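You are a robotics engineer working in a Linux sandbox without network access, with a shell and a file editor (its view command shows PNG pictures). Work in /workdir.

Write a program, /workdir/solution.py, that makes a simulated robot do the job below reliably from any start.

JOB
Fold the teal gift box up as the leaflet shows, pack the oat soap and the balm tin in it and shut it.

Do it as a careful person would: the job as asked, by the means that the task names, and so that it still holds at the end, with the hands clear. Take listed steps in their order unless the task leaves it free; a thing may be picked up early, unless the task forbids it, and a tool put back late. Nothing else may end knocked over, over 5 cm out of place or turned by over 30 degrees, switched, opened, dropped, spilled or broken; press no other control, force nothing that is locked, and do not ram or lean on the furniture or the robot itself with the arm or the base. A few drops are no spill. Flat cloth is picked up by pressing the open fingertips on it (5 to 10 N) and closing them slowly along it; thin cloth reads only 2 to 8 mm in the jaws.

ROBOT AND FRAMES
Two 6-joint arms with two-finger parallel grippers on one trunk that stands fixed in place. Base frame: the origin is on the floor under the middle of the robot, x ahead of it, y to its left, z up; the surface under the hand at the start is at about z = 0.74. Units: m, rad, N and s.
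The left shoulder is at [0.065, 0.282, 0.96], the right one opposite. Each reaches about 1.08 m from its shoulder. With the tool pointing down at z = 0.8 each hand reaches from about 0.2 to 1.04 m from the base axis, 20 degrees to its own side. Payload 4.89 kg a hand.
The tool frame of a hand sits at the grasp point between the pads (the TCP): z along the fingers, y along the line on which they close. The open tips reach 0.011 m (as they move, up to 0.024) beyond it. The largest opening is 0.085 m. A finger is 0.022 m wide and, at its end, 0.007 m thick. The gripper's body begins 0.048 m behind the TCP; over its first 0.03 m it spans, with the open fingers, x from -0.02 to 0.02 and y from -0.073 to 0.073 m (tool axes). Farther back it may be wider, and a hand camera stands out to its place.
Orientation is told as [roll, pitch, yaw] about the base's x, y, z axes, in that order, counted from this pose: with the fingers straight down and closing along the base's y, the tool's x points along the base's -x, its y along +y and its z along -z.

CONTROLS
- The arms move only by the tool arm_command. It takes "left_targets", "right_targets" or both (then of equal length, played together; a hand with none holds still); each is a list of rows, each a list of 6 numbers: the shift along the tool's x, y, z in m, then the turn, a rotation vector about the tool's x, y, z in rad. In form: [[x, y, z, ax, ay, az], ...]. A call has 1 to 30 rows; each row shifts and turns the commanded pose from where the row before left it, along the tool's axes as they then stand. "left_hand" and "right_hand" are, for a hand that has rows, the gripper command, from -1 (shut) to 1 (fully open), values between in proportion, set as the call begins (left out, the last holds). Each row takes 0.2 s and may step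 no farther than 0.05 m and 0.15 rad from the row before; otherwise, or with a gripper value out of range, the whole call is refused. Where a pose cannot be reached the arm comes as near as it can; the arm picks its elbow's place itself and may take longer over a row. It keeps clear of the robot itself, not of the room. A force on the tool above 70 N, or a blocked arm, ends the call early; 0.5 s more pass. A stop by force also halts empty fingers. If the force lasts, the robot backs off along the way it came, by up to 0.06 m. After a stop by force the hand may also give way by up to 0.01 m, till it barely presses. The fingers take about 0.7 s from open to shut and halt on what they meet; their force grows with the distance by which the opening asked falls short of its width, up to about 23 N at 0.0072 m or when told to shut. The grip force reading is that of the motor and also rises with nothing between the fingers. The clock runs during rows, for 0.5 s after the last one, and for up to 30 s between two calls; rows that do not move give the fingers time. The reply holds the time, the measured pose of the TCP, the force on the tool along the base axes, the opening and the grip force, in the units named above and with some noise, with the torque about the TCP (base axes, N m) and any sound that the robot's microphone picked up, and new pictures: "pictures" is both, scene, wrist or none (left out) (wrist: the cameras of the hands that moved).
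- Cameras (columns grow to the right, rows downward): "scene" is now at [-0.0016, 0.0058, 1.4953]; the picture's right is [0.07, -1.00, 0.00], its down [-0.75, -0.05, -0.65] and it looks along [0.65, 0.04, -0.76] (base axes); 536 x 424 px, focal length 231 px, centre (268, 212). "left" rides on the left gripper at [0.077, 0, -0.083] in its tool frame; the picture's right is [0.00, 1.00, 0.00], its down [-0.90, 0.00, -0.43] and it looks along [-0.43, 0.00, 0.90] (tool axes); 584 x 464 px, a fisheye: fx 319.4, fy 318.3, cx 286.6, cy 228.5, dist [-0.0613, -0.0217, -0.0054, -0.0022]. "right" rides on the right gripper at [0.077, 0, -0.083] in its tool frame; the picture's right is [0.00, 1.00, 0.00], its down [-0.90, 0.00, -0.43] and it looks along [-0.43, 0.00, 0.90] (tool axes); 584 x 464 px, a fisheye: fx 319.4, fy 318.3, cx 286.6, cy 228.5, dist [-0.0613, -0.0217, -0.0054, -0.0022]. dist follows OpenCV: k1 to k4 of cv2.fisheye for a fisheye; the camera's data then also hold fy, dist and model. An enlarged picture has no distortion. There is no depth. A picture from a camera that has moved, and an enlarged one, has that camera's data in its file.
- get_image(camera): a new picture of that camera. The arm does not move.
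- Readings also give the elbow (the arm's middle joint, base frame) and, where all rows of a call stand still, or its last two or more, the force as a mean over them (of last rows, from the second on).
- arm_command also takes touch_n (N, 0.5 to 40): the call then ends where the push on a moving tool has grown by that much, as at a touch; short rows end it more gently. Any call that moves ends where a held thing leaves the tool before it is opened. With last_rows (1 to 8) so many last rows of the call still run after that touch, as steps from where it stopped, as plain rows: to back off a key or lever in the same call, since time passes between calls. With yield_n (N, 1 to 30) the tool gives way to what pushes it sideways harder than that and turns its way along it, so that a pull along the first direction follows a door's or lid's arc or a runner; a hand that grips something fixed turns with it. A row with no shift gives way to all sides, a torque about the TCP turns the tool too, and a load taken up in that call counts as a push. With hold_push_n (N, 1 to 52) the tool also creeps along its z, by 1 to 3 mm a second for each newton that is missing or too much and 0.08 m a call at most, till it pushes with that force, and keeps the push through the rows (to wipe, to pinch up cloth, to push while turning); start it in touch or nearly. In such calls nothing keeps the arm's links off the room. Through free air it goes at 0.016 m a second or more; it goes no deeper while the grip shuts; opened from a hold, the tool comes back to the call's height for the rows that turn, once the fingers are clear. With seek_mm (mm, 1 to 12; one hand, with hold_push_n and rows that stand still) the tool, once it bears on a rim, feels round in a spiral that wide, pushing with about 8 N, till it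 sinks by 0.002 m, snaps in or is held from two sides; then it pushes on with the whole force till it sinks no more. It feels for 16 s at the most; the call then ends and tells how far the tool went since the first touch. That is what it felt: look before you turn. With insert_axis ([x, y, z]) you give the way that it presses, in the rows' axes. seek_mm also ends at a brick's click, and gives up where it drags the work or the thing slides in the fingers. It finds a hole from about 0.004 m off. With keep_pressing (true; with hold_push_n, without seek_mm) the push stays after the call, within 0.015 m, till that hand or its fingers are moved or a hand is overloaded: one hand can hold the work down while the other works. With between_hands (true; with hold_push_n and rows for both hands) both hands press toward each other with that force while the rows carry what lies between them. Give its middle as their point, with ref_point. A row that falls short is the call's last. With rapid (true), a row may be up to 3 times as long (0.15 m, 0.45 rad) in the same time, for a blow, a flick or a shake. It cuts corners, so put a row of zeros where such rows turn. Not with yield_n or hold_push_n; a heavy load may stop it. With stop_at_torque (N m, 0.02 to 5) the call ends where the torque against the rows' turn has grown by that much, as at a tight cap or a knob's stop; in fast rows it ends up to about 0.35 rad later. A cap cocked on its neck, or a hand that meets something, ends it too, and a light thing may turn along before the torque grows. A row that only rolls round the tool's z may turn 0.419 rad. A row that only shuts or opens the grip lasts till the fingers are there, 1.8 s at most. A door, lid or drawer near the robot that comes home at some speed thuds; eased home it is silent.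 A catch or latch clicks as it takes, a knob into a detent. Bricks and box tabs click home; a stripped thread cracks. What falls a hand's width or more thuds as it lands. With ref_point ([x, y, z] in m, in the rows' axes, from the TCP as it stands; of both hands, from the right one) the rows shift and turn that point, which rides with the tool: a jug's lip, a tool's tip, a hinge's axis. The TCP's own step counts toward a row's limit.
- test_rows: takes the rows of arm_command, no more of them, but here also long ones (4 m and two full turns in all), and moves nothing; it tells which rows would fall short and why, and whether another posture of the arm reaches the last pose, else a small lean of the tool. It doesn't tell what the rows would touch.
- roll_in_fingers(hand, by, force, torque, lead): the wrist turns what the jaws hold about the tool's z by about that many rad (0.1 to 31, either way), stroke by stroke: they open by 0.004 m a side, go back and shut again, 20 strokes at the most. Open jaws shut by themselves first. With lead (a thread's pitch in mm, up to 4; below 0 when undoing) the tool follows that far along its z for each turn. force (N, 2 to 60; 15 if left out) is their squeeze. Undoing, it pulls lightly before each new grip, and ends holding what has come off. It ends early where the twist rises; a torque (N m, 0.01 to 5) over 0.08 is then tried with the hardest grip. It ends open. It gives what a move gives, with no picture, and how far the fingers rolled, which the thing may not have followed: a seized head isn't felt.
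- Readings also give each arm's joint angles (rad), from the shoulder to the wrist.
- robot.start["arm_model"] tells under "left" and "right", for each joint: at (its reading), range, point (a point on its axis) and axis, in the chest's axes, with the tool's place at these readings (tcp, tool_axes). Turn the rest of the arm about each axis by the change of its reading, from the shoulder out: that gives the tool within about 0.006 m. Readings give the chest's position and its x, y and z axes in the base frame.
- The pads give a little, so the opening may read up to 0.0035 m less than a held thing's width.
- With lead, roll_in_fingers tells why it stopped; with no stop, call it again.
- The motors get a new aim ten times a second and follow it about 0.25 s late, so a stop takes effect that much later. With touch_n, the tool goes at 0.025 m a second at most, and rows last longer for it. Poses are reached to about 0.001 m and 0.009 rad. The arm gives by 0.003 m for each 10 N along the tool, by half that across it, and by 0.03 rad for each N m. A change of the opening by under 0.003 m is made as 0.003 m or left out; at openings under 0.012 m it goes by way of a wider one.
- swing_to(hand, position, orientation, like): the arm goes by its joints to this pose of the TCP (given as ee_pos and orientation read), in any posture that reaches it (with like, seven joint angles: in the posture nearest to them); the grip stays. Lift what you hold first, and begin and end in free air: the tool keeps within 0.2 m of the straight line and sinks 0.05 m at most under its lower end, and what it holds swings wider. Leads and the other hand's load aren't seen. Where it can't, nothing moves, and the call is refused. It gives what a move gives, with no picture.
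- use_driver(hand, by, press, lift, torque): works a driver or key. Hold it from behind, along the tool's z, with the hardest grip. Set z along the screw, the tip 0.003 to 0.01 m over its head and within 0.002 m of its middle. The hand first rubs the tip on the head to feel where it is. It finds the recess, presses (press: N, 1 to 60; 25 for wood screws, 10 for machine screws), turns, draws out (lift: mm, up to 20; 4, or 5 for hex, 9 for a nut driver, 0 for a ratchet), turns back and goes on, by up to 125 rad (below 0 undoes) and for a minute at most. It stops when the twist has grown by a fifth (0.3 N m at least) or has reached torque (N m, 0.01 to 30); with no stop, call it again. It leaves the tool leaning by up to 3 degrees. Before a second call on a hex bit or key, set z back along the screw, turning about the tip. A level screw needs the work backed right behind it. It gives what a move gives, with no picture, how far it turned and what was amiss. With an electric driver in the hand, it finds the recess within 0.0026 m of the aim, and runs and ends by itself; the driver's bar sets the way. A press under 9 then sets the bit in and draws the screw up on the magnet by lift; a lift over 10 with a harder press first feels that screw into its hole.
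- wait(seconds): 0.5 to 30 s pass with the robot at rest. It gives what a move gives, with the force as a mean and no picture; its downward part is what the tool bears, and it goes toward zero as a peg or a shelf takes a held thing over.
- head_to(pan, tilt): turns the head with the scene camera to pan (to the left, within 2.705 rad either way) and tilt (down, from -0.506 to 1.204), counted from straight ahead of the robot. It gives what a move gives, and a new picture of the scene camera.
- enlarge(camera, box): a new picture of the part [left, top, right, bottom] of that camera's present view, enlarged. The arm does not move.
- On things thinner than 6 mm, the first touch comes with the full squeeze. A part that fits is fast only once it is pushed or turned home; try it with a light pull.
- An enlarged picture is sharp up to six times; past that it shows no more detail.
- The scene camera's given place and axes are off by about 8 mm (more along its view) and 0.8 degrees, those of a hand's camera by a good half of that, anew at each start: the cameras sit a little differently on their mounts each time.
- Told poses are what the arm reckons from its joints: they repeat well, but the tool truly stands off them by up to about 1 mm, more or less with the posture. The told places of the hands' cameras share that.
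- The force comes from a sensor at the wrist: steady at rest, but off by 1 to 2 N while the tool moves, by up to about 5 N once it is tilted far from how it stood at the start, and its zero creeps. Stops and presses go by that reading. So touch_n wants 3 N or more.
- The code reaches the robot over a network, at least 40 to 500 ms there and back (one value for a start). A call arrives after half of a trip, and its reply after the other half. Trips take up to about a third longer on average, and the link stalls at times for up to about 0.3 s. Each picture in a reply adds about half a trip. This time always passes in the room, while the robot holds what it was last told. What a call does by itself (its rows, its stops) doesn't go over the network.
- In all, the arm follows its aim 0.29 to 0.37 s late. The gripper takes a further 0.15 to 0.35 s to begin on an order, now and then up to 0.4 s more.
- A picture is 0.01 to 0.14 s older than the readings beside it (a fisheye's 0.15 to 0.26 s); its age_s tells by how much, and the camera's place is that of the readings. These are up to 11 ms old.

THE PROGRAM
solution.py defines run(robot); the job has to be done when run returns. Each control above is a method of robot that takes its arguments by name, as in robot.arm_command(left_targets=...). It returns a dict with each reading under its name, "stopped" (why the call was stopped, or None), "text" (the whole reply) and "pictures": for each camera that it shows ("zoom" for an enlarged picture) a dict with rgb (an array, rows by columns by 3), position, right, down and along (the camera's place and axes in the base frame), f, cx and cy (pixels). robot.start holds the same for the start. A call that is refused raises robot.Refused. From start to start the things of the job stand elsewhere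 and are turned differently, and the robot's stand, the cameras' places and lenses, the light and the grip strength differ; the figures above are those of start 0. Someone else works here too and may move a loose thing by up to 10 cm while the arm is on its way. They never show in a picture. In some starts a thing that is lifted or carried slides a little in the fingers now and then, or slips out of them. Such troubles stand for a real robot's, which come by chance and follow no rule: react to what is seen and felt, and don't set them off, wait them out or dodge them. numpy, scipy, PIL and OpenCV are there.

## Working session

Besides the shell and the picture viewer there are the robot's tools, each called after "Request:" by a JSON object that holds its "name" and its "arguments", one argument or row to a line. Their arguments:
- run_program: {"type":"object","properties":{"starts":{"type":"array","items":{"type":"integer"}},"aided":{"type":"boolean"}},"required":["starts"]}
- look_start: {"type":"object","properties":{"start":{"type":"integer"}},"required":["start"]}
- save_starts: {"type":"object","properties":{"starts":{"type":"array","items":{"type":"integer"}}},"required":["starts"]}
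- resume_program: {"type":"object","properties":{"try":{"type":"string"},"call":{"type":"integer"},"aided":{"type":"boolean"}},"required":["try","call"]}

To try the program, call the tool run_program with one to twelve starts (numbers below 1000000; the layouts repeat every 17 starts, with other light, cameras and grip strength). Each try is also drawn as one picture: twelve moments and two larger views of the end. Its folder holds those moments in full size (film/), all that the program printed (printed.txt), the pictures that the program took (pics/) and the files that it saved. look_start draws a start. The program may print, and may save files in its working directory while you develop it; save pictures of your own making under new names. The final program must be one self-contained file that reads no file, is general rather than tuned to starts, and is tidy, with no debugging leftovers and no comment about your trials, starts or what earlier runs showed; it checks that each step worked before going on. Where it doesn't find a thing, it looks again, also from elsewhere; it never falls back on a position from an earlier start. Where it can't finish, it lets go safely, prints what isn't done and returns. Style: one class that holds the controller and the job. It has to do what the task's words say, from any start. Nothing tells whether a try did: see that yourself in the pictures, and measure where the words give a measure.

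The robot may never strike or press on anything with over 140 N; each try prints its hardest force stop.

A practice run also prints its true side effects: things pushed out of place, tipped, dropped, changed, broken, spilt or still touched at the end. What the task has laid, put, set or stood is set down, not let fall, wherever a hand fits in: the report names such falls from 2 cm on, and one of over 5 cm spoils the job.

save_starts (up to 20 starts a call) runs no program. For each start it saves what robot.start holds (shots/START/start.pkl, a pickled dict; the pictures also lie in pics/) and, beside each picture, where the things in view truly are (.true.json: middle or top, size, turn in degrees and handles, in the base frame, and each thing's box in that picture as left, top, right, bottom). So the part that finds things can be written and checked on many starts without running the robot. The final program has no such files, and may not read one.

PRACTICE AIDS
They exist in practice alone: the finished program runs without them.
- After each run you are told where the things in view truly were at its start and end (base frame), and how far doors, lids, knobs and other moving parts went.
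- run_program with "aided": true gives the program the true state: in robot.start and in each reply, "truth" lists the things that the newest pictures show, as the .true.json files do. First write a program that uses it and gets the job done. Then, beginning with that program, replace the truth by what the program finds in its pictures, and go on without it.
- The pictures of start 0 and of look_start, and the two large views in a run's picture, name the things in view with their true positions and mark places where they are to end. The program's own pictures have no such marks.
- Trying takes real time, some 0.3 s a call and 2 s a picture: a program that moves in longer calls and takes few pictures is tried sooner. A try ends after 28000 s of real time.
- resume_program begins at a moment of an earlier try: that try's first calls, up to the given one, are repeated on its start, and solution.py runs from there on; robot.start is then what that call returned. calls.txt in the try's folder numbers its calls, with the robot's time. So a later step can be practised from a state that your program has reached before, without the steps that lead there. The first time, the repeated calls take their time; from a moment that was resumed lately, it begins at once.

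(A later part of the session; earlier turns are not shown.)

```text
truly, at the start (base frame, m): teal gift box middle [0.607, 0.072, 0.741], turned -122.0 degrees; oat soap middle [0.835, 0.295, 0.749], turned 167.0 degrees; teal gift box inside top [0.611, 0.07, 0.743], turned -122.0 degrees; balm tin middle [0.737, -0.237, 0.749], turned 42.0 degrees; teal gift box left front ear middle [0.597, 0.213, 0.741], turned to -0.0 degrees (shut 90.0, open 0.0); teal gift box left outer wall middle [0.674, 0.177, 0.741], turned to -0.0 degrees (shut 90.0, open 0.0); teal gift box front wall middle [0.535, 0.118, 0.741], turned to 0.0 degrees (shut 90.0, open 0.0); teal gift box left wall top middle [0.693, 0.207, 0.741], turned to 0.0 degrees (shut 90.0, open 0.0); teal gift box left inner wall middle [0.711, 0.236, 0.741], turned to 0.0 degrees (shut 90.0, open 0.0); teal gift box left back ear middle [0.739, 0.123, 0.741], turned to 0.0 degrees (shut 90.0, open 0.0); teal gift box right inner wall middle [0.503, -0.092, 0.741], turned to 0.0 degrees (shut 90.0, open 0.0); teal gift box right wall top middle [0.522, -0.063, 0.741], turned to 0.0 degrees (shut 90.0, open 0.0); teal gift box right front ear middle [0.475, 0.021, 0.741], turned to -0.0 degrees (shut 90.0, open 0.0); teal gift box back wall middle [0.68, 0.026, 0.741], turned to -0.0 degrees (shut 90.0, open 0.0); teal gift box right back ear middle [0.617, -0.069, 0.741], turned to 0.0 degrees (shut 90.0, open 0.0); teal gift box right outer wall middle [0.54, -0.034, 0.741], turned to -0.0 degrees (shut 90.0, open 0.0)
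truly, at the end (base frame, m): teal gift box middle [0.564, 0.003, 0.741], turned -86.0 degrees; oat soap middle [0.57, 0.046, 0.752], turned 179.0 degrees; teal gift box left wall top middle [0.558, 0.093, 0.804], turned to 92.7 degrees (shut 90.0, open 0.0); teal gift box right wall top middle [0.57, -0.087, 0.804], turned to 91.1 degrees (shut 90.0, open 0.0); teal gift box left outer wall middle [0.558, 0.097, 0.773], turned to 89.6 degrees (shut 90.0, open 0.0); teal gift box left inner wall middle [0.558, 0.09, 0.773], turned to 86.7 degrees (shut 90.0, open 0.0); teal gift box left lid wing middle [0.56, 0.085, 0.779], turned to 90.6 degrees (shut 90.0, open 0.0); teal gift box right outer wall middle [0.571, -0.09, 0.773], turned to 89.6 degrees (shut 90.0, open 0.0); teal gift box right inner wall middle [0.57, -0.083, 0.773], turned to 88.3 degrees (shut 90.0, open 0.0); teal gift box right lid wing middle [0.571, -0.079, 0.779], turned to 89.1 degrees (shut 90.0, open 0.0); teal gift box lid middle [0.564, 0.003, 0.802], turned to 91.2 degrees (shut 90.0, open 0.0); teal gift box front wall middle [0.51, 0.0, 0.773], turned to 89.2 degrees (shut 90.0, open 0.0); teal gift box tuck flap middle [0.513, 0.0, 0.772], turned to 88.4 degrees (shut 90.0, open 0.0); teal gift box back wall middle [0.617, 0.007, 0.773], turned to 91.2 degrees (shut 90.0, open 0.0)
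truly, parts that move: teal gift box left front ear turns from 90 (shut) to 0 (open) degrees: -0 at the start, -23.5 to 147.2 on the way, 89.5 at the end; teal gift box left outer wall turns from 90 (shut) to 0 (open) degrees: -0 at the start, -0 to 90.4 on the way, 89.6 at the end; teal gift box front wall turns from 90 (shut) to 0 (open) degrees: 0 at the start, 0 to 144.9 on the way, 89.2 at the end; teal gift box left wall top turns from 90 (shut) to 0 (open) degrees: 0 at the start, -0.1 to 98.7 on the way, 92.7 at the end; teal gift box left inner wall turns from 90 (shut) to 0 (open) degrees: 0 at the start, 0 to 100.1 on the way, 86.7 at the end; teal gift box left back ear turns from 90 (shut) to 0 (open) degrees: 0 at the start, -23.4 to 144.1 on the way, 89.5 at the end; teal gift box right inner wall turns from 90 (shut) to 0 (open) degrees: 0 at the start, 0 to 100.5 on the way, 88.3 at the end; teal gift box right wall top turns from 90 (shut) to 0 (open) degrees: 0 at the start, 0 to 99.5 on the way, 91.1 at the end
The box is folded, packed and shut.

start 123: the program ran to its end; ended at 832 s after 391 calls; force stops 0; side effects: none; picture: runs/066_start123/film.png
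truly, at the start (base frame, m): teal gift box middle [0.794, 0.013, 0.741], turned 46.0 degrees; oat soap middle [0.821, 0.349, 0.749], turned -71.0 degrees; teal gift box inside top [0.791, 0.015, 0.743], turned 46.0 degrees; balm tin middle [0.705, -0.275, 0.749], turned -135.0 degrees; teal gift box right lid wing middle [0.746, 0.207, 0.741], turned to 0.0 degrees (shut 90.0, open 0.0); teal gift box left inner wall middle [0.658, -0.126, 0.741], turned to 0.0 degrees (shut 90.0, open 0.0); teal gift box tuck flap middle [0.616, 0.187, 0.741], turned to -0.0 degrees (shut 90.0, open 0.0); teal gift box left front ear middle [0.774, -0.127, 0.741], turned to -0.0 degrees (shut 90.0, open 0.0); teal gift box left wall top middle [0.682, -0.101, 0.741], turned to 0.0 degrees (shut 90.0, open 0.0); teal gift box lid middle [0.673, 0.131, 0.741], turned to -0.0 degrees (shut 90.0, open 0.0); teal gift box right back ear middle [0.813, 0.153, 0.741], turned to 0.0 degrees (shut 90.0, open 0.0); teal gift box left outer wall middle [0.706, -0.077, 0.741], turned to -0.0 degrees (shut 90.0, open 0.0); teal gift box back wall middle [0.733, 0.073, 0.741], turned to -0.0 degrees (shut 90.0, open 0.0); teal gift box left lid wing middle [0.599, 0.056, 0.741], turned to 0.0 degrees (shut 90.0, open 0.0); teal gift box right outer wall middle [0.881, 0.102, 0.741], turned to -0.0 degrees (shut 90.0, open 0.0); teal gift box right wall top middle [0.906, 0.127, 0.741], turned to 0.0 degrees (shut 90.0, open 0.0)
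truly, at the end (base frame, m): teal gift box middle [0.701, 0.003, 0.741], turned -89.0 degrees; oat soap middle [0.706, 0.043, 0.752], turned -4.0 degrees; teal gift box left wall top middle [0.7, 0.093, 0.804], turned to 93.0 degrees (shut 90.0, open 0.0); teal gift box right wall top middle [0.702, -0.088, 0.805], turned to 89.0 degrees (shut 90.0, open 0.0); teal gift box left outer wall middle [0.7, 0.096, 0.773], turned to 89.6 degrees (shut 90.0, open 0.0); teal gift box right outer wall middle [0.702, -0.091, 0.773], turned to 89.6 degrees (shut 90.0, open 0.0); teal gift box left lid wing middle [0.701, 0.085, 0.78], turned to 89.0 degrees (shut 90.0, open 0.0); teal gift box left inner wall middle [0.7, 0.089, 0.773], turned to 86.3 degrees (shut 90.0, open 0.0); teal gift box right lid wing middle [0.703, -0.08, 0.78], turned to 89.0 degrees (shut 90.0, open 0.0); teal gift box right inner wall middle [0.702, -0.084, 0.774], turned to 90.3 degrees (shut 90.0, open 0.0); teal gift box lid middle [0.701, 0.003, 0.804], turned to 89.8 degrees (shut 90.0, open 0.0); teal gift box tuck flap middle [0.65, 0.002, 0.775], turned to 89.8 degrees (shut 90.0, open 0.0); teal gift box front wall middle [0.647, 0.002, 0.773], turned to 89.1 degrees (shut 90.0, open 0.0); teal gift box back wall middle [0.755, 0.003, 0.773], turned to 91.2 degrees (shut 90.0, open 0.0)
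truly, parts that move: teal gift box right lid wing turns from 90 (shut) to 0 (open) degrees: 0 at the start, 0 to 149.2 on the way, 89 at the end; teal gift box left inner wall turns from 90 (shut) to 0 (open) degrees: 0 at the start, 0 to 102.2 on the way, 86.3 at the end; teal gift box tuck flap turns from 90 (shut) to 0 (open) degrees: -0 at the start, -0 to 102.7 on the way, 89.8 at the end; teal gift box left front ear turns from 90 (shut) to 0 (open) degrees: -0 at the start, -17.9 to 147.5 on the way, 89.5 at the end; teal gift box left wall top turns from 90 (shut) to 0 (open) degrees: 0 at the start, -0.1 to 98.7 on the way, 93 at the end; teal gift box lid turns from 90 (shut) to 0 (open) degrees: -0 at the start, -1.8 to 89.8 on the way, 89.8 at the end; teal gift box right back ear turns from 90 (shut) to 0 (open) degrees: 0 at the start, -22.6 to 143.5 on the way, 89.5 at the end; teal gift box left outer wall turns from 90 (shut) to 0 (open) degrees: -0 at the start, -0.4 to 90.4 on the way, 89.6 at the end
The box is folded, packed and shut.

start 124: the program ran to its end; ended at 813 s after 376 calls; force stops 0; side effects: none; picture: runs/066_start124/film.png
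truly, at the start (base frame, m): teal gift box middle [0.708, 0.06, 0.741], turned -96.0 degrees; oat soap middle [0.799, 0.409, 0.749], turned -53.0 degrees; teal gift box inside top [0.712, 0.06, 0.743], turned -96.0 degrees; balm tin middle [0.663, -0.238, 0.749], turned -10.0 degrees; teal gift box left front ear middle [0.636, 0.182, 0.741], turned to -0.0 degrees (shut 90.0, open 0.0); teal gift box right inner wall middle [0.688, -0.133, 0.741], turned to 0.0 degrees (shut 90.0, open 0.0); teal gift box left wall top middle [0.724, 0.219, 0.741], turned to 0.0 degrees (shut 90.0, open 0.0); teal gift box left inner wall middle [0.728, 0.253, 0.741], turned to 0.0 degrees (shut 90.0, open 0.0); teal gift box right wall top middle [0.692, -0.099, 0.741], turned to 0.0 degrees (shut 90.0, open 0.0); teal gift box left outer wall middle [0.721, 0.184, 0.741], turned to -0.0 degrees (shut 90.0, open 0.0); teal gift box front wall middle [0.623, 0.069, 0.741], turned to 0.0 degrees (shut 90.0, open 0.0); teal gift box right outer wall middle [0.695, -0.064, 0.741], turned to -0.0 degrees (shut 90.0, open 0.0); teal gift box right front ear middle [0.613, -0.045, 0.741], turned to -0.0 degrees (shut 90.0, open 0.0); teal gift box right back ear middle [0.78, -0.062, 0.741], turned to 0.0 degrees (shut 90.0, open 0.0); teal gift box left back ear middle [0.803, 0.165, 0.741], turned to 0.0 degrees (shut 90.0, open 0.0); teal gift box right lid wing middle [0.866, -0.062, 0.741], turned to 0.0 degrees (shut 90.0, open 0.0)
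truly, at the end (base frame, m): teal gift box middle [0.608, 0.001, 0.741], turned -89.0 degrees; oat soap middle [0.613, 0.042, 0.752], turned -4.0 degrees; teal gift box left wall top middle [0.606, 0.092, 0.804], turned to 93.2 degrees (shut 90.0, open 0.0); teal gift box right wall top middle [0.609, -0.089, 0.804], turned to 92.7 degrees (shut 90.0, open 0.0); teal gift box left outer wall middle [0.606, 0.095, 0.773], turned to 89.6 degrees (shut 90.0, open 0.0); teal gift box right front ear middle [0.579, -0.089, 0.772], turned to 89.5 degrees (shut 90.0, open 0.0); teal gift box right outer wall middle [0.609, -0.092, 0.773], turned to 89.6 degrees (shut 90.0, open 0.0); teal gift box left inner wall middle [0.607, 0.088, 0.773], turned to 86.2 degrees (shut 90.0, open 0.0); teal gift box left lid wing middle [0.608, 0.083, 0.779], turned to 91.4 degrees (shut 90.0, open 0.0); teal gift box right inner wall middle [0.609, -0.085, 0.773], turned to 86.6 degrees (shut 90.0, open 0.0); teal gift box right lid wing middle [0.61, -0.081, 0.779], turned to 89.9 degrees (shut 90.0, open 0.0); teal gift box lid middle [0.608, 0.001, 0.803], turned to 90.9 degrees (shut 90.0, open 0.0); teal gift box tuck flap middle [0.556, 0.001, 0.773], turned to 88.7 degrees (shut 90.0, open 0.0); teal gift box front wall middle [0.553, 0.001, 0.773], turned to 89.2 degrees (shut 90.0, open 0.0); teal gift box back wall middle [0.661, 0.002, 0.773], turned to 91.2 degrees (shut 90.0, open 0.0)
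truly, parts that move: teal gift box left front ear turns from 90 (shut) to 0 (open) degrees: -0 at the start, -23.1 to 148.2 on the way, 89.5 at the end; teal gift box right inner wall turns from 90 (shut) to 0 (open) degrees: 0 at the start, 0 to 100.6 on the way, 86.6 at the end; teal gift box left wall top turns from 90 (shut) to 0 (open) degrees: 0 at the start, -0.2 to 96.7 on the way, 93.2 at the end; teal gift box left inner wall turns from 90 (shut) to 0 (open) degrees: 0 at the start, 0 to 99.8 on the way, 86.2 at the end; teal gift box right wall top turns from 90 (shut) to 0 (open) degrees: 0 at the start, -0.1 to 99.5 on the way, 92.7 at the end; teal gift box left outer wall turns from 90 (shut) to 0 (open) degrees: -0 at the start, -0 to 90.4 on the way, 89.6 at the end; teal gift box front wall turns from 90 (shut) to 0 (open) degrees: 0 at the start, 0 to 144.7 on the way, 89.2 at the end; teal gift box right outer wall turns from 90 (shut) to 0 (open) degrees: -0 at the start, -0.4 to 90.4 on the way, 89.6 at the end
The box is folded, packed and shut.

start 125: the program ran to its end; ended at 94 s after 55 calls; force stops 0; side effects: none; picture: runs/066_start125/film.png
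truly, at the start (base frame, m): teal gift box middle [0.664, -0.005, 0.741], turned 67.0 degrees; oat soap middle [0.601, 0.225, 0.749], turned -53.0 degrees; teal gift box inside top [0.661, -0.003, 0.743], turned 67.0 degrees; balm tin middle [0.717, -0.369, 0.749], turned -147.0 degrees; teal gift box right lid wing middle [0.549, 0.158, 0.741], turned to 0.0 degrees (shut 90.0, open 0.0); teal gift box right back ear middle [0.631, 0.133, 0.741], turned to 0.0 degrees (shut 90.0, open 0.0); teal gift box right wall top middle [0.727, 0.142, 0.741], turned to 0.0 degrees (shut 90.0, open 0.0); teal gift box right outer wall middle [0.713, 0.11, 0.741], turned to -0.0 degrees (shut 90.0, open 0.0); teal gift box right inner wall middle [0.74, 0.174, 0.741], turned to 0.0 degrees (shut 90.0, open 0.0); teal gift box lid middle [0.508, 0.062, 0.741], turned to -0.0 degrees (shut 90.0, open 0.0); teal gift box back wall middle [0.585, 0.029, 0.741], turned to -0.0 degrees (shut 90.0, open 0.0); teal gift box tuck flap middle [0.434, 0.093, 0.741], turned to -0.0 degrees (shut 90.0, open 0.0); teal gift box left inner wall middle [0.588, -0.183, 0.741], turned to 0.0 degrees (shut 90.0, open 0.0); teal gift box right front ear middle [0.786, 0.067, 0.741], turned to -0.0 degrees (shut 90.0, open 0.0); teal gift box left wall top middle [0.602, -0.152, 0.741], turned to 0.0 degrees (shut 90.0, open 0.0); teal gift box left front ear middle [0.697, -0.142, 0.741], turned to -0.0 degrees (shut 90.0, open 0.0)
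truly, at the end (base frame, m): teal gift box middle [0.664, -0.005, 0.741], turned 67.0 degrees; oat soap middle [0.601, 0.225, 0.749], turned -53.0 degrees; teal gift box inside top [0.661, -0.003, 0.743], turned 67.0 degrees; balm tin middle [0.717, -0.369, 0.749], turned -147.0 degrees; teal gift box left inner wall middle [0.588, -0.183, 0.741], turned to 0.0 degrees (shut 90.0, open 0.0); teal gift box right lid wing middle [0.549, 0.158, 0.741], turned to 0.0 degrees (shut 90.0, open 0.0); teal gift box left wall top middle [0.602, -0.152, 0.741], turned to 0.0 degrees (shut 90.0, open 0.0); teal gift box right back ear middle [0.631, 0.133, 0.741], turned to 0.0 degrees (shut 90.0, open 0.0); teal gift box left outer wall middle [0.615, -0.12, 0.741], turned to -0.0 degrees (shut 90.0, open 0.0); teal gift box tuck flap middle [0.434, 0.093, 0.741], turned to -0.0 degrees (shut 90.0, open 0.0); teal gift box left back ear middle [0.542, -0.077, 0.741], turned to 0.0 degrees (shut 90.0, open 0.0); teal gift box lid middle [0.508, 0.062, 0.741], turned to -0.0 degrees (shut 90.0, open 0.0); teal gift box left front ear middle [0.697, -0.142, 0.741], turned to -0.0 degrees (shut 90.0, open 0.0); teal gift box right inner wall middle [0.74, 0.174, 0.741], turned to 0.0 degrees (shut 90.0, open 0.0); teal gift box right wall top middle [0.727, 0.142, 0.741], turned to 0.0 degrees (shut 90.0, open 0.0); teal gift box left lid wing middle [0.467, -0.035, 0.741], turned to 0.0 degrees (shut 90.0, open 0.0)
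truly, parts that move: teal gift box right lid wing turns from 90 (shut) to 0 (open) degrees: 0 at the start, 0 to 0 on the way, 0 at the end; teal gift box right back ear turns from 90 (shut) to 0 (open) degrees: 0 at the start, 0 to 0 on the way, 0 at the end; teal gift box right wall top turns from 90 (shut) to 0 (open) degrees: 0 at the start, 0 to 0 on the way, 0 at the end; teal gift box right outer wall turns from 90 (shut) to 0 (open) degrees: -0 at the start, -0 to -0 on the way, -0 at the end; teal gift box right inner wall turns from 90 (shut) to 0 (open) degrees: 0 at the start, 0 to 0 on the way, 0 at the end; teal gift box lid turns from 90 (shut) to 0 (open) degrees: -0 at the start, -0 to -0 on the way, -0 at the end; teal gift box back wall turns from 90 (shut) to 0 (open) degrees: -0 at the start, -0 to -0 on the way, -0 at the end; teal gift box tuck flap turns from 90 (shut) to 0 (open) degrees: -0 at the start, -0 to -0 on the way, -0 at the end
Stopped, as the oat soap is not to be seen. Not done: finding the things, the front and back walls, the ears, the side walls, packing, shutting the lid.

start 126: the program ran to its end; ended at 882 s after 399 calls; force stops 0; side effects: none; picture: runs/066_start126/film.png
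truly, at the start (base frame, m): teal gift box middle [0.747, -0.127, 0.741], turned -58.0 degrees; oat soap middle [0.791, 0.344, 0.749], turned 28.0 degrees; teal gift box inside top [0.751, -0.125, 0.743], turned -58.0 degrees; balm tin middle [0.735, -0.386, 0.749], turned -60.0 degrees; teal gift box right front ear middle [0.736, -0.268, 0.741], turned to -0.0 degrees (shut 90.0, open 0.0); teal gift box front wall middle [0.675, -0.172, 0.741], turned to 0.0 degrees (shut 90.0, open 0.0); teal gift box left inner wall middle [0.645, 0.038, 0.741], turned to 0.0 degrees (shut 90.0, open 0.0); teal gift box right outer wall middle [0.813, -0.234, 0.741], turned to -0.0 degrees (shut 90.0, open 0.0); teal gift box left wall top middle [0.663, 0.008, 0.741], turned to 0.0 degrees (shut 90.0, open 0.0); teal gift box right wall top middle [0.832, -0.263, 0.741], turned to 0.0 degrees (shut 90.0, open 0.0); teal gift box left back ear middle [0.759, 0.014, 0.741], turned to 0.0 degrees (shut 90.0, open 0.0); teal gift box right inner wall middle [0.85, -0.292, 0.741], turned to 0.0 degrees (shut 90.0, open 0.0); teal gift box left outer wall middle [0.681, -0.021, 0.741], turned to -0.0 degrees (shut 90.0, open 0.0); teal gift box left lid wing middle [0.836, 0.051, 0.741], turned to 0.0 degrees (shut 90.0, open 0.0); teal gift box left front ear middle [0.616, -0.075, 0.741], turned to -0.0 degrees (shut 90.0, open 0.0); teal gift box right back ear middle [0.879, -0.18, 0.741], turned to 0.0 degrees (shut 90.0, open 0.0)
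truly, at the end (base frame, m): teal gift box middle [0.655, -0.002, 0.741], turned -91.0 degrees; oat soap middle [0.663, 0.039, 0.752], turned -6.0 degrees; teal gift box right wall top middle [0.654, -0.092, 0.805], turned to 90.1 degrees (shut 90.0, open 0.0); teal gift box left wall top middle [0.657, 0.089, 0.804], turned to 91.7 degrees (shut 90.0, open 0.0); teal gift box right outer wall middle [0.654, -0.095, 0.773], turned to 89.6 degrees (shut 90.0, open 0.0); teal gift box left outer wall middle [0.657, 0.092, 0.773], turned to 89.6 degrees (shut 90.0, open 0.0); teal gift box right lid wing middle [0.655, -0.084, 0.779], turned to 89.3 degrees (shut 90.0, open 0.0); teal gift box right inner wall middle [0.654, -0.088, 0.774], turned to 89.3 degrees (shut 90.0, open 0.0); teal gift box left inner wall middle [0.657, 0.085, 0.773], turned to 87.6 degrees (shut 90.0, open 0.0); teal gift box left lid wing middle [0.658, 0.08, 0.779], turned to 90.2 degrees (shut 90.0, open 0.0); teal gift box lid middle [0.656, -0.002, 0.803], turned to 90.9 degrees (shut 90.0, open 0.0); teal gift box tuck flap middle [0.604, -0.001, 0.773], turned to 88.8 degrees (shut 90.0, open 0.0); teal gift box front wall middle [0.601, 0.0, 0.773], turned to 89.2 degrees (shut 90.0, open 0.0); teal gift box back wall middle [0.709, -0.003, 0.773], turned to 91.2 degrees (shut 90.0, open 0.0)
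truly, parts that move: teal gift box right front ear turns from 90 (shut) to 0 (open) degrees: -0 at the start, -14.7 to 147.3 on the way, 89.5 at the end; teal gift box front wall turns from 90 (shut) to 0 (open) degrees: 0 at the start, 0 to 142 on the way, 89.2 at the end; teal gift box left inner wall turns from 90 (shut) to 0 (open) degrees: 0 at the start, 0 to 99.3 on the way, 87.6 at the end; teal gift box right outer wall turns from 90 (shut) to 0 (open) degrees: -0 at the start, -0 to 90.4 on the way, 89.6 at the end; teal gift box left wall top turns from 90 (shut) to 0 (open) degrees: 0 at the start, -0.1 to 99.2 on the way, 91.7 at the end; teal gift box right wall top turns from 90 (shut) to 0 (open) degrees: 0 at the start, -0.1 to 99.5 on the way, 90.1 at the end; teal gift box left back ear turns from 90 (shut) to 0 (open) degrees: 0 at the start, -26.7 to 144.4 on the way, 89.5 at the end; teal gift box right inner wall turns from 90 (shut) to 0 (open) degrees: 0 at the start, 0 to 109.7 on the way, 89.3 at the end
The box is folded, packed and shut.

start 127: the program ran to its end; ended at 844 s after 397 calls; force stops 0; side effects: none; picture: runs/066_start127/film.png
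truly, at the start (base frame, m): teal gift box middle [0.763, 0.07, 0.741], turned -48.0 degrees; oat soap middle [0.81, 0.407, 0.749], turned -165.0 degrees; teal gift box inside top [0.766, 0.072, 0.743], turned -48.0 degrees; balm tin middle [0.721, -0.202, 0.749], turned -149.0 degrees; teal gift box left inner wall middle [0.634, 0.214, 0.741], turned to 0.0 degrees (shut 90.0, open 0.0); teal gift box front wall middle [0.7, 0.013, 0.741], turned to 0.0 degrees (shut 90.0, open 0.0); teal gift box right front ear middle [0.776, -0.071, 0.741], turned to -0.0 degrees (shut 90.0, open 0.0); teal gift box left wall top middle [0.657, 0.189, 0.741], turned to 0.0 degrees (shut 90.0, open 0.0); teal gift box left front ear middle [0.625, 0.098, 0.741], turned to -0.0 degrees (shut 90.0, open 0.0); teal gift box left outer wall middle [0.68, 0.163, 0.741], turned to -0.0 degrees (shut 90.0, open 0.0); teal gift box left back ear middle [0.75, 0.21, 0.741], turned to 0.0 degrees (shut 90.0, open 0.0); teal gift box right outer wall middle [0.846, -0.024, 0.741], turned to -0.0 degrees (shut 90.0, open 0.0); teal gift box right wall top middle [0.87, -0.05, 0.741], turned to 0.0 degrees (shut 90.0, open 0.0); teal gift box right inner wall middle [0.893, -0.075, 0.741], turned to 0.0 degrees (shut 90.0, open 0.0); teal gift box left lid wing middle [0.819, 0.261, 0.741], turned to 0.0 degrees (shut 90.0, open 0.0); teal gift box back wall middle [0.827, 0.127, 0.741], turned to -0.0 degrees (shut 90.0, open 0.0)
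truly, at the end (base frame, m): teal gift box middle [0.654, 0.001, 0.741], turned -89.0 degrees; oat soap middle [0.66, 0.043, 0.752], turned 176.0 degrees; teal gift box left wall top middle [0.652, 0.092, 0.804], turned to 92.3 degrees (shut 90.0, open 0.0); teal gift box right wall top middle [0.656, -0.089, 0.804], turned to 93.8 degrees (shut 90.0, open 0.0); teal gift box left outer wall middle [0.652, 0.095, 0.773], turned to 89.6 degrees (shut 90.0, open 0.0); teal gift box right outer wall middle [0.656, -0.092, 0.773], turned to 89.6 degrees (shut 90.0, open 0.0); teal gift box left lid wing middle [0.654, 0.084, 0.779], turned to 89.0 degrees (shut 90.0, open 0.0); teal gift box left inner wall middle [0.653, 0.088, 0.773], turned to 87.0 degrees (shut 90.0, open 0.0); teal gift box right inner wall middle [0.656, -0.085, 0.773], turned to 85.5 degrees (shut 90.0, open 0.0); teal gift box right lid wing middle [0.657, -0.08, 0.779], turned to 90.5 degrees (shut 90.0, open 0.0); teal gift box lid middle [0.654, 0.001, 0.802], turned to 91.3 degrees (shut 90.0, open 0.0); teal gift box front wall middle [0.6, 0.0, 0.773], turned to 89.2 degrees (shut 90.0, open 0.0); teal gift box tuck flap middle [0.603, 0.0, 0.772], turned to 88.3 degrees (shut 90.0, open 0.0); teal gift box back wall middle [0.707, 0.002, 0.773], turned to 91.1 degrees (shut 90.0, open 0.0)
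truly, parts that move: teal gift box left inner wall turns from 90 (shut) to 0 (open) degrees: 0 at the start, 0 to 101.2 on the way, 87 at the end; teal gift box front wall turns from 90 (shut) to 0 (open) degrees: 0 at the start, 0 to 144 on the way, 89.2 at the end; teal gift box right front ear turns from 90 (shut) to 0 (open) degrees: -0 at the start, -21 to 146 on the way, 89.5 at the end; teal gift box left wall top turns from 90 (shut) to 0 (open) degrees: 0 at the start, -0.2 to 98.4 on the way, 92.3 at the end; teal gift box left front ear turns from 90 (shut) to 0 (open) degrees: -0 at the start, -21 to 147.7 on the way, 89.5 at the end; teal gift box left outer wall turns from 90 (shut) to 0 (open) degrees: -0 at the start, -0.4 to 90.4 on the way, 89.6 at the end; teal gift box left back ear turns from 90 (shut) to 0 (open) degrees: 0 at the start, -26.9 to 142.5 on the way, 89.5 at the end; teal gift box right outer wall turns from 90 (shut) to 0 (open) degrees: -0 at the start, -0 to 90.4 on the way, 89.6 at the end
The box is folded, packed and shut.

start 128: the program ran to its end; ended at 790 s after 366 calls; force stops 0; side effects: none; picture: runs/066_start128/film.png
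truly, at the start (base frame, m): teal gift box middle [0.731, 0.087, 0.741], turned -157.0 degrees; oat soap middle [0.713, 0.389, 0.749], turned -112.0 degrees; teal gift box inside top [0.733, 0.084, 0.743], turned -157.0 degrees; balm tin middle [0.628, -0.284, 0.749], turned -92.0 degrees; teal gift box front wall middle [0.698, 0.166, 0.741], turned to 0.0 degrees (shut 90.0, open 0.0); teal gift box right front ear middle [0.594, 0.12, 0.741], turned to -0.0 degrees (shut 90.0, open 0.0); teal gift box right inner wall middle [0.553, 0.011, 0.741], turned to 0.0 degrees (shut 90.0, open 0.0); teal gift box right back ear middle [0.66, -0.035, 0.741], turned to 0.0 degrees (shut 90.0, open 0.0); teal gift box right lid wing middle [0.702, -0.11, 0.741], turned to 0.0 degrees (shut 90.0, open 0.0); teal gift box right wall top middle [0.585, 0.024, 0.741], turned to 0.0 degrees (shut 90.0, open 0.0); teal gift box right outer wall middle [0.617, 0.038, 0.741], turned to -0.0 degrees (shut 90.0, open 0.0); teal gift box left front ear middle [0.803, 0.21, 0.741], turned to -0.0 degrees (shut 90.0, open 0.0); teal gift box lid middle [0.799, -0.068, 0.741], turned to -0.0 degrees (shut 90.0, open 0.0); teal gift box back wall middle [0.765, 0.009, 0.741], turned to -0.0 degrees (shut 90.0, open 0.0); teal gift box tuck flap middle [0.83, -0.142, 0.741], turned to -0.0 degrees (shut 90.0, open 0.0); teal gift box left outer wall middle [0.846, 0.137, 0.741], turned to -0.0 degrees (shut 90.0, open 0.0)
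truly, at the end (base frame, m): teal gift box middle [0.556, 0.002, 0.741], turned -89.0 degrees; oat soap middle [0.562, 0.044, 0.752], turned 176.0 degrees; teal gift box left wall top middle [0.555, 0.092, 0.804], turned to 93.3 degrees (shut 90.0, open 0.0); teal gift box right wall top middle [0.558, -0.088, 0.804], turned to 93.4 degrees (shut 90.0, open 0.0); teal gift box left outer wall middle [0.555, 0.095, 0.773], turned to 89.6 degrees (shut 90.0, open 0.0); teal gift box right outer wall middle [0.558, -0.092, 0.773], turned to 89.6 degrees (shut 90.0, open 0.0); teal gift box left lid wing middle [0.556, 0.084, 0.779], turned to 89.6 degrees (shut 90.0, open 0.0); teal gift box left inner wall middle [0.555, 0.088, 0.773], turned to 86.0 degrees (shut 90.0, open 0.0); teal gift box right inner wall middle [0.558, -0.085, 0.773], turned to 85.9 degrees (shut 90.0, open 0.0); teal gift box right lid wing middle [0.559, -0.08, 0.779], turned to 90.1 degrees (shut 90.0, open 0.0); teal gift box lid middle [0.557, 0.002, 0.802], turned to 91.1 degrees (shut 90.0, open 0.0); teal gift box front wall middle [0.502, 0.001, 0.773], turned to 89.2 degrees (shut 90.0, open 0.0); teal gift box tuck flap middle [0.505, 0.001, 0.772], turned to 88.5 degrees (shut 90.0, open 0.0); teal gift box back wall middle [0.61, 0.003, 0.773], turned to 91.2 degrees (shut 90.0, open 0.0)
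truly, parts that move: teal gift box front wall turns from 90 (shut) to 0 (open) degrees: 0 at the start, 0 to 143.1 on the way, 89.2 at the end; teal gift box right front ear turns from 90 (shut) to 0 (open) degrees: -0 at the start, -18.5 to 148.8 on the way, 89.5 at the end; teal gift box right inner wall turns from 90 (shut) to 0 (open) degrees: 0 at the start, 0 to 100.3 on the way, 85.9 at the end; teal gift box right back ear turns from 90 (shut) to 0 (open) degrees: 0 at the start, -23 to 145.7 on the way, 89.5 at the end; teal gift box right lid wing turns from 90 (shut) to 0 (open) degrees: 0 at the start, 0 to 152.4 on the way, 90.1 at the end; teal gift box right wall top turns from 90 (shut) to 0 (open) degrees: 0 at the start, 0 to 99.6 on the way, 93.4 at the end; teal gift box right outer wall turns from 90 (shut) to 0 (open) degrees: -0 at the start, -0.4 to 90.4 on the way, 89.6 at the end; teal gift box left front ear turns from 90 (shut) to 0 (open) degrees: -0 at the start, -18.5 to 147.7 on the way, 89.5 at the end
The box is folded, packed and shut.
```

```bash
cd /workdir; cp dev/main.py dev/main_066.py; ls runs/066_start125 runs/066_start125/pics; cat runs/066_start125/calls.txt | cut -c1-150; sed -n 420,700p dev/main.py
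```

```text
runs/066_start125:
calls.txt
film
film.png
pics
printed.txt
solution.py

runs/066_start125/pics:
000_left.json
000_left.png
000_right.json
000_right.png
000_scene.json
000_scene.png
001_scene.json
001_scene.png
025_right.json
025_right.png
028_right.json
028_right.png
034_left.json
034_left.png
038_left.json
038_left.png
040_zoom.json
040_zoom.png
041_zoom.json
041_zoom.png
045_left.json
045_left.png
050_right.json
050_right.png
055_left.json
055_left.png
060_right.json
060_right.png
065_left.json
065_left.png
070_right.json
070_right.png
1 1.3 s head_to
2 4.6 s arm_command
3 7.2 s arm_command
4 13.6 s arm_command
5 15.4 s arm_command
6 17.8 s arm_command
7 19.6 s arm_command
8 22.5 s arm_command
9 25.1 s arm_command
10 28.8 s arm_command
11 30.6 s arm_command
12 32.9 s arm_command
13 34.7 s arm_command
14 36.5 s arm_command
15 38.3 s arm_command
16 40.4 s arm_command
17 41.6 s wait
18 41.7 s get_image
19 45.4 s arm_command
20 46.6 s wait
21 46.7 s get_image
22 49.8 s arm_command
23 51.8 s arm_command
24 53.0 s wait
25 53.1 s get_image
26 56.8 s arm_command
27 58.0 s wait
28 58.1 s get_image
29 61.0 s arm_command
30 61.1 s enlarge
31 61.5 s enlarge
32 63.9 s arm_command
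33 65.0 s wait
34 65.2 s get_image
35 67.1 s arm_command
36 68.9 s arm_command
37 70.1 s wait
38 70.2 s get_image
39 72.2 s arm_command
40 74.4 s arm_command
41 75.5 s wait
42 75.7 s get_image
43 77.8 s arm_command
44 79.8 s arm_command
45 81.0 s wait
46 81.1 s get_image
47 83.3 s arm_command
48 85.1 s arm_command
49 86.2 s wait
50 86.4 s get_image
51 88.3 s arm_command
52 90.2 s arm_command
53 91.3 s wait
54 91.5 s get_image
55 93.4 s arm_command
        best = -np.inf, None
        for yaw, drawing in zip(yaws, drawings):
            pattern = np.zeros((2 * half + 1,) * 2, np.float32)
            for value, corners in drawing:
                cv2.fillConvexPoly(pattern, cv2.convexHull(np.int32((corners + half) * 16)), value, shift=4)
            energy = (pattern ** 2).sum()
            scores = cv2.matchTemplate(view, pattern, cv2.TM_CCORR) / energy
            if layer != 'box':
                near = cv2.dilate(np.float32(pattern != 0), None, iterations=int(6 / cell))
                scores /= np.sqrt(np.maximum(cv2.matchTemplate(view * view, near, cv2.TM_CCORR) / energy, .25))
                coloured = np.maximum(pattern, 0)
                scores *= np.clip(4 * cv2.matchTemplate(view, coloured, cv2.TM_CCORR) / (coloured ** 2).sum(), 0, 1)
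            _, score, _, cell_found = cv2.minMaxLoc(scores)
            if score > best[0]:
                best = score, vec(*(centre + (vec(*cell_found) - slack) * cell), yaw)
        return best

    def placed(self, place, points):
        return points @ turn(Z, place[2]).T + (*place[:2], self.height)

    def panel_corners(self, place):
        return [self.placed(place, np.c_[outline, np.zeros(len(outline))] @ rotation.T + shift)
                for (*_, outline), rotation, shift in zip(PANELS.values(), *panel_frames(self.folds))]

    def search_box(self, shot, centre, reach, yaws):
        """The place where the box's silhouette covers most teal, and the share that it covers."""
        return self.best_match(shot, 'box', CARD, centre, reach, 4, yaws,
                               lambda place: [(1, corners) for corners in self.panel_corners(place)])

    def outline(self, shot, samples):
        """Where these samples lie, on the face toward the camera; also their panels' axes."""
        rotations, shifts = panel_frames(self.folds)
        axes = (turn(Z, self.box[2]) @ rotations)[SAMPLE_PANEL[samples]]
        points = np.einsum('nij,nj->ni', axes, SAMPLE_POINT[samples])
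        points += self.placed(self.box, shifts)[SAMPLE_PANEL[samples]]
        facing = np.sign(((shot['eye'] - points) * axes[:, :, 2]).sum(1, keepdims=True))
        return points + axes[:, :, 2] * facing * CARD / 2, axes

    def visible_samples(self, shot):
        """The samples on cut edges and folded creases that no other panel hides."""
        angles = vec(*self.folds.values())
        samples = np.flatnonzero((SAMPLE_CREASE < 0) | (angles[SAMPLE_CREASE] > 25))
        rotations, shifts = panel_frames(self.folds)
        origin, yaw = self.placed(self.box, 0 * Z), turn(Z, self.box[2])
        points = ((self.outline(shot, samples)[0] - origin) @ yaw - shifts[:, None]) @ rotations
        rays = ((shot['eye'] - origin) @ yaw - shifts[:, None]) @ rotations - points
        rays /= np.linalg.norm(rays, axis=2, keepdims=True)
        distance = -points[..., 2] / (rays[..., 2] + 1e-9)
        hits = (points + rays * distance[..., None])[..., :2]
        inside = (hits @ BORDERS[..., :2].transpose(0, 2, 1) < BORDERS[:, None, :, 2] + 1).all(2)
        return samples[~(inside & (distance > 4)).any(0)]

    def find_edges(self, shot, reach):
        """Seeks the end of the teal across the outline; returns samples, pixels, normals and offsets."""
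        samples = self.visible_samples(shot)
        points, axes = self.outline(shot, samples)
        out = np.einsum('nij,nj->ni', axes, SAMPLE_OUT[samples])
        pixels = self.project(shot, points)
        normals = (self.project(shot, points + np.cross(axes[:, :, 2], out)) - pixels)[:, ::-1] * (1, -1)
        normals *= np.sign((normals * (self.project(shot, points + out) - pixels)).sum(1, keepdims=True))
        normals /= np.linalg.norm(normals, axis=1, keepdims=True) + 1e-9
        steps = np.arange(-reach - 2, reach + 2.1, .5)
        grid = pixels[:, None] + steps[:, None] * normals[:, None]
        teal, red, shade = cv2.split(cv2.remap(shot['edges'], grid.astype(np.float32), None, cv2.INTER_LINEAR))
        rise = (red[:, 6:-2] - red[:, 2:-6]) / 20
        change = np.abs(shade[:, 6:-2] - shade[:, 2:-6]) / .15
        lasting = np.abs(shade[:, 8:] - shade[:, :-8]) > .25
        strength = np.where(teal[:, 7:-1] < .07, rise, change * lasting * (teal[:, 8:] > .1)) * (teal[:, :-8] > .1)
        peaks = (strength > 1) & (strength >= np.roll(strength, 1, 1)) & (strength >= np.roll(strength, -1, 1))
        peaks[:, [0, -1]] = False
        distances = np.where(peaks, np.abs(steps[4:-4]), np.inf)
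        offsets = np.where(peaks.any(1), steps[4:-4][distances.argmin(1)], np.nan)
        return samples, pixels + offsets[:, None] * normals, normals, offsets

    def agreement(self, shot, reach=3):
        """How much of the modelled outline the picture bears out, less how much it does not."""
        offsets = self.find_edges(shot, reach)[3]
        return np.nansum(1 - np.abs(offsets) / reach) - .3 * len(offsets)

    def adjust(self, shots, reaches, cameras=()):
        """Fits the box's place, its folded creases and the named cameras' errors to the pictures."""
        creases = [name for name, angle in self.folds.items() if angle]
        spread = np.r_[[30] * 3, [6] * len(creases), [6, 6, 6, .6, .6, .6] * len(cameras)]
        state = np.concatenate([self.box, [self.folds[name] for name in creases],
                                *(self.camera_error[name] for name in cameras)])
        expected = np.r_[state[:3 + len(creases)], np.zeros(6 * len(cameras))]

        def adopt(values):
            self.box = values[:3].copy()
            self.folds.update(zip(creases, values[3:]))
            self.camera_error.update(zip(cameras, values[3 + len(creases):].reshape(-1, 6)))

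        def misfit(values):
            adopt(values)
            gaps = [((self.project(shot, self.outline(shot, samples)[0]) - pixels) * normals).sum(1)
                    for shot, (samples, pixels, normals) in zip(shots, matches)]
            return np.concatenate([np.tanh(np.concatenate(gaps) / softness) * softness, (values - expected) / spread])

        for reach in reaches:
            softness = reach / 2.5
            matches = []
            for shot in shots:
                *found, offsets = self.find_edges(shot, reach)
                matches.append([column[np.isfinite(offsets)] for column in found])
            state = least_squares(misfit, state, x_scale=spread, ftol=1e-3, max_nfev=8).x
            adopt(state)

    def cover(self, shot):
        """The teal area, less the bare table, within the model's silhouette."""
        mask = np.zeros(shot['box'].shape, np.uint8)
        for corners in self.panel_corners(self.box):
            cv2.fillConvexPoly(mask, cv2.convexHull(np.int32(self.project(shot, corners) * 16)), 1, shift=4)
        distance = (self.placed(self.box, 0 * Z) - shot['eye']) @ shot['axes'][:, 2]
        return cv2.sumElems(shot['box'] * mask)[0] * (distance / shot['f']) ** 2

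    def fitness(self, shot, reach=3):
        return self.agreement(shot, reach) + self.cover(shot) / 20

    def scan(self, shot, crease):
        """Sets a crease to the angle that the picture bears out best."""
        def fitness_at(angle):
            self.folds[crease] = angle
            return self.fitness(shot, 6)

        best = max(np.arange(0, 112, 2.0), key=fitness_at)
        self.folds[crease] = best if best > 8 else 0.0

    def box_view(self):
        points = np.vstack(self.panel_corners(self.box))
        return self.scene_view(np.vstack([points + 35 * way for way in (X, -X, Y, -Y)]))

    def survey(self, *creases):
        """Measures the box's place and folds; the named creases may be far from what is expected."""
        expected = dict(self.folds)
        for reach, swing in ((40, 12), (200, 45), (400, 180)):
            shot = self.box_view() if reach < 100 else self.table_view()
            cover, place = self.search_box(shot, self.box[:2], reach, self.box[2] + np.arange(-swing, swing + 1, 3))
            starts = [self.box, place]
            if reach > 100:
                self.box = place
                shot = self.box_view()
                starts = [self.search_box(shot, place[:2], 40, place[2] + np.arange(-6, 7, 2))[1]]
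            fits = []
            for start, guess in product(starts, (90.0, 0.0, 45.0)[:max(len(creases), 1)]):
                self.box, self.folds = start, {**expected, **dict.fromkeys(creases, guess)}
                for crease in creases:
                    self.scan(shot, crease)
                self.adjust([shot], (8, 4, 3))
                fits.append((self.fitness(shot), self.box, self.folds))
            _, self.box, self.folds = max(fits, key=lambda fit: fit[0])
            if self.agreement(shot) > 20:
                return
            self.folds = dict(expected)
        raise Unfinished('the box is not to be seen')

    def table_view(self):
        return self.scene_view(self.placed(self.table, np.array([(x, y, 0) for x in (-520, 520) for y in (0, 550)])))

    def item_drawing(self, item, place):
        """The item as solids, valued as they show in its colour layer."""
        def block(length, *levels):
            return self.placed(place, np.array([(x * length / 2, y * ITEM_WIDTH[SOAP] / 2, z)
                                                for x in (1, -1) for y in (1, -1) for z in levels]))

        if item == SOAP:
            return [(.13, block(SOAP_LENGTH, 0, ITEM_HEIGHT)), (-.16, block(LABEL_LENGTH, 0, ITEM_HEIGHT))]
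        rim = np.array([(*cos_sin(angle), 0) for angle in range(0, 360, 20)]) * ITEM_WIDTH[TIN] / 2
        return [(.12, self.placed(place, np.vstack([rim, rim + Z * ITEM_HEIGHT])))]

    def spot(self, item, shot, centre, reach, least=.5):
        """Seeks an item round a point of the table; notes its place and tells whether it was seen."""
        def match(centre, reach, cell, yaws):
            return self.best_match(shot, item, ITEM_HEIGHT, centre, reach, cell, yaws if item == SOAP else [0],
                                   lambda place: self.item_drawing(item, place))

        place = match(centre, reach, 3, np.arange(0, 180, 12))[1]
        score, place = match(place[:2], 12, 1, place[2] + np.arange(-10, 11, 2))
        if score > least:
            self.items[item] = place
        return score > least

    def seek(self, item):
        """Looks for an item with each hand held over its half of the table, from one place after another."""
        for x, depth in ((330, 200), (170, 170), (430, 110)):
            for side in (LEFT, RIGHT):
                self.move(side, (vec(x, depth, 290), tool(-90)), frame=self.table, width=85)
                seen = self.spot(item, self.hand_view(side), within(self.table, vec(side * x, depth, 0))[:2], 250)
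                self.park(side)
                if seen:
                    return
        raise Unfinished(f'the {item} is not to be seen')

    def check_still(self):
        """Makes sure, with a hand about to come down on the box, that it has not been moved."""
        shot = self.box_view()
        covers = [self.search_box(shot, self.box[:2], reach, [self.box[2]])[0] for reach in (4, 120)]
        if covers[1] > covers[0] + .04:
            raise Trouble('the box has moved')

    # Getting ready

    def feel_table(self):
        """Finds the table's near edge and its height with a fingertip of each hand."""
        ahead = vec(0, 0, -90)
        start, touches, heights = 390, [], []
        for side in (LEFT, RIGHT):
            def feel(*points, **options):
                poses = [at_tip((380, depth, level), tool(-90)) for depth, level in points]
                return self.move(side, *poses, frame=ahead, width=0, **options)

            feel((start, 150), (start, 15))
            while feel((start, -10), touch_n=4, step=3):
                feel((start, 15), (start - 50, 15))
                start -= 50
            if not feel((800, -10), touch_n=4, step=3):
                raise Unfinished('there is no table ahead')
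            touches.append(self.measured(side)[0][:2] + (11, 0))
            depth = touches[-1][0]
            feel((depth - 25, -10), (depth - 25, 20), (depth + 16, 20), (depth + 16, 8))
            feel((depth + 16, -10), touch_n=4, step=1.5)
            heights.append(self.measured(side)[0][2] - tip_reach(0))
            feel((depth + 16, 170))
            start = depth - 50
        across = touches[1] - touches[0]
        self.table = vec(*np.mean(touches, 0), np.degrees(np.arctan2(across[1], across[0])))
        self.height = np.mean(heights)

    def look_round(self):
        self.scene = self.call('head_to', pan=0, tilt=.87)['pictures']['scene']
        self.feel_table()
        for side in HAND:
            self.park(side)

    def calibrate(self):
        """Finds the flat blank and fits, from views of it, how the three cameras truly sit."""
        known = dict(self.camera_error)
        for _ in range(3):
            shots = []
            for side in HAND:
                for x, y, camera in ((90, 60, -90), (60, 130, 10)):
                    self.move(side, (vec(x, y, 170), tool(camera)), frame=self.table, width=85)
                    shots.append(self.hand_view(side))
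                self.park(side)
            self.box = self.search_box(self.table_view(), within(self.table, vec(0, 200, 0))[:2], 400, range(0, 360, 5))[1]
            scene = self.box_view()
            as_seen = self.search_box(scene, self.box[:2], 40, self.box[2] + np.arange(-6, 7))[1]
            self.box = self.search_box(shots[0], as_seen[:2], 60, as_seen[2] + np.arange(-4, 5))[1]
            self.adjust(shots, (24, 16, 8, 4), ('left', 'right'))
            shift = vec(*(self.box - as_seen)[:2], 0) @ scene['axes']
            self.camera_error['scene'] = self.camera_error['scene'] + np.r_[shift, 0, 0, 0]
            self.adjust(shots + [scene], (16, 10, 5, 3), tuple(self.camera_error))
            if self.agreement(scene) > 50 and min(map(self.agreement, shots)) > -60:
                return
            self.camera_error = dict(known)
        raise Unfinished('the cameras do not agree on where the blank is')

    # The soap and the tin

    def item_grip(self, item, place, side, camera):
        """The pose, in the table frame, in which a hand holds the item; the soap decides the camera's bearing."""
        x, y, yaw = relative(self.table, place)
        if item == SOAP:
            camera = wrap(side * yaw + 90, 180) - 90
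        return at_tip((side * x, y, 7), tool(camera, 15, camera), ITEM_WIDTH[item])

    def holds(self, side, item):
        return abs(self.opening(side) - ITEM_WIDTH[item] + 1) < 3.5

    def take(self, item, in_box=False):
        """Grips an item, having looked at it from close by; returns the hand's side and its pose."""
        narrow = ITEM_WIDTH[item] + 14
        wide, floor = (narrow, CARD) if in_box else (82, 0)
        camera = -90
        for _ in range(6):
            if item not in self.items:
                self.seek(item)
            expected = self.items.pop(item)
            side = RIGHT if relative(self.table, expected)[0] > 0 else LEFT
            self.park(-side)
            self.move(side, shifted(self.item_grip(item, expected, side, camera), z=90), frame=self.table, width=82)
            if not self.spot(item, self.hand_view(side), expected[:2], 130):
```

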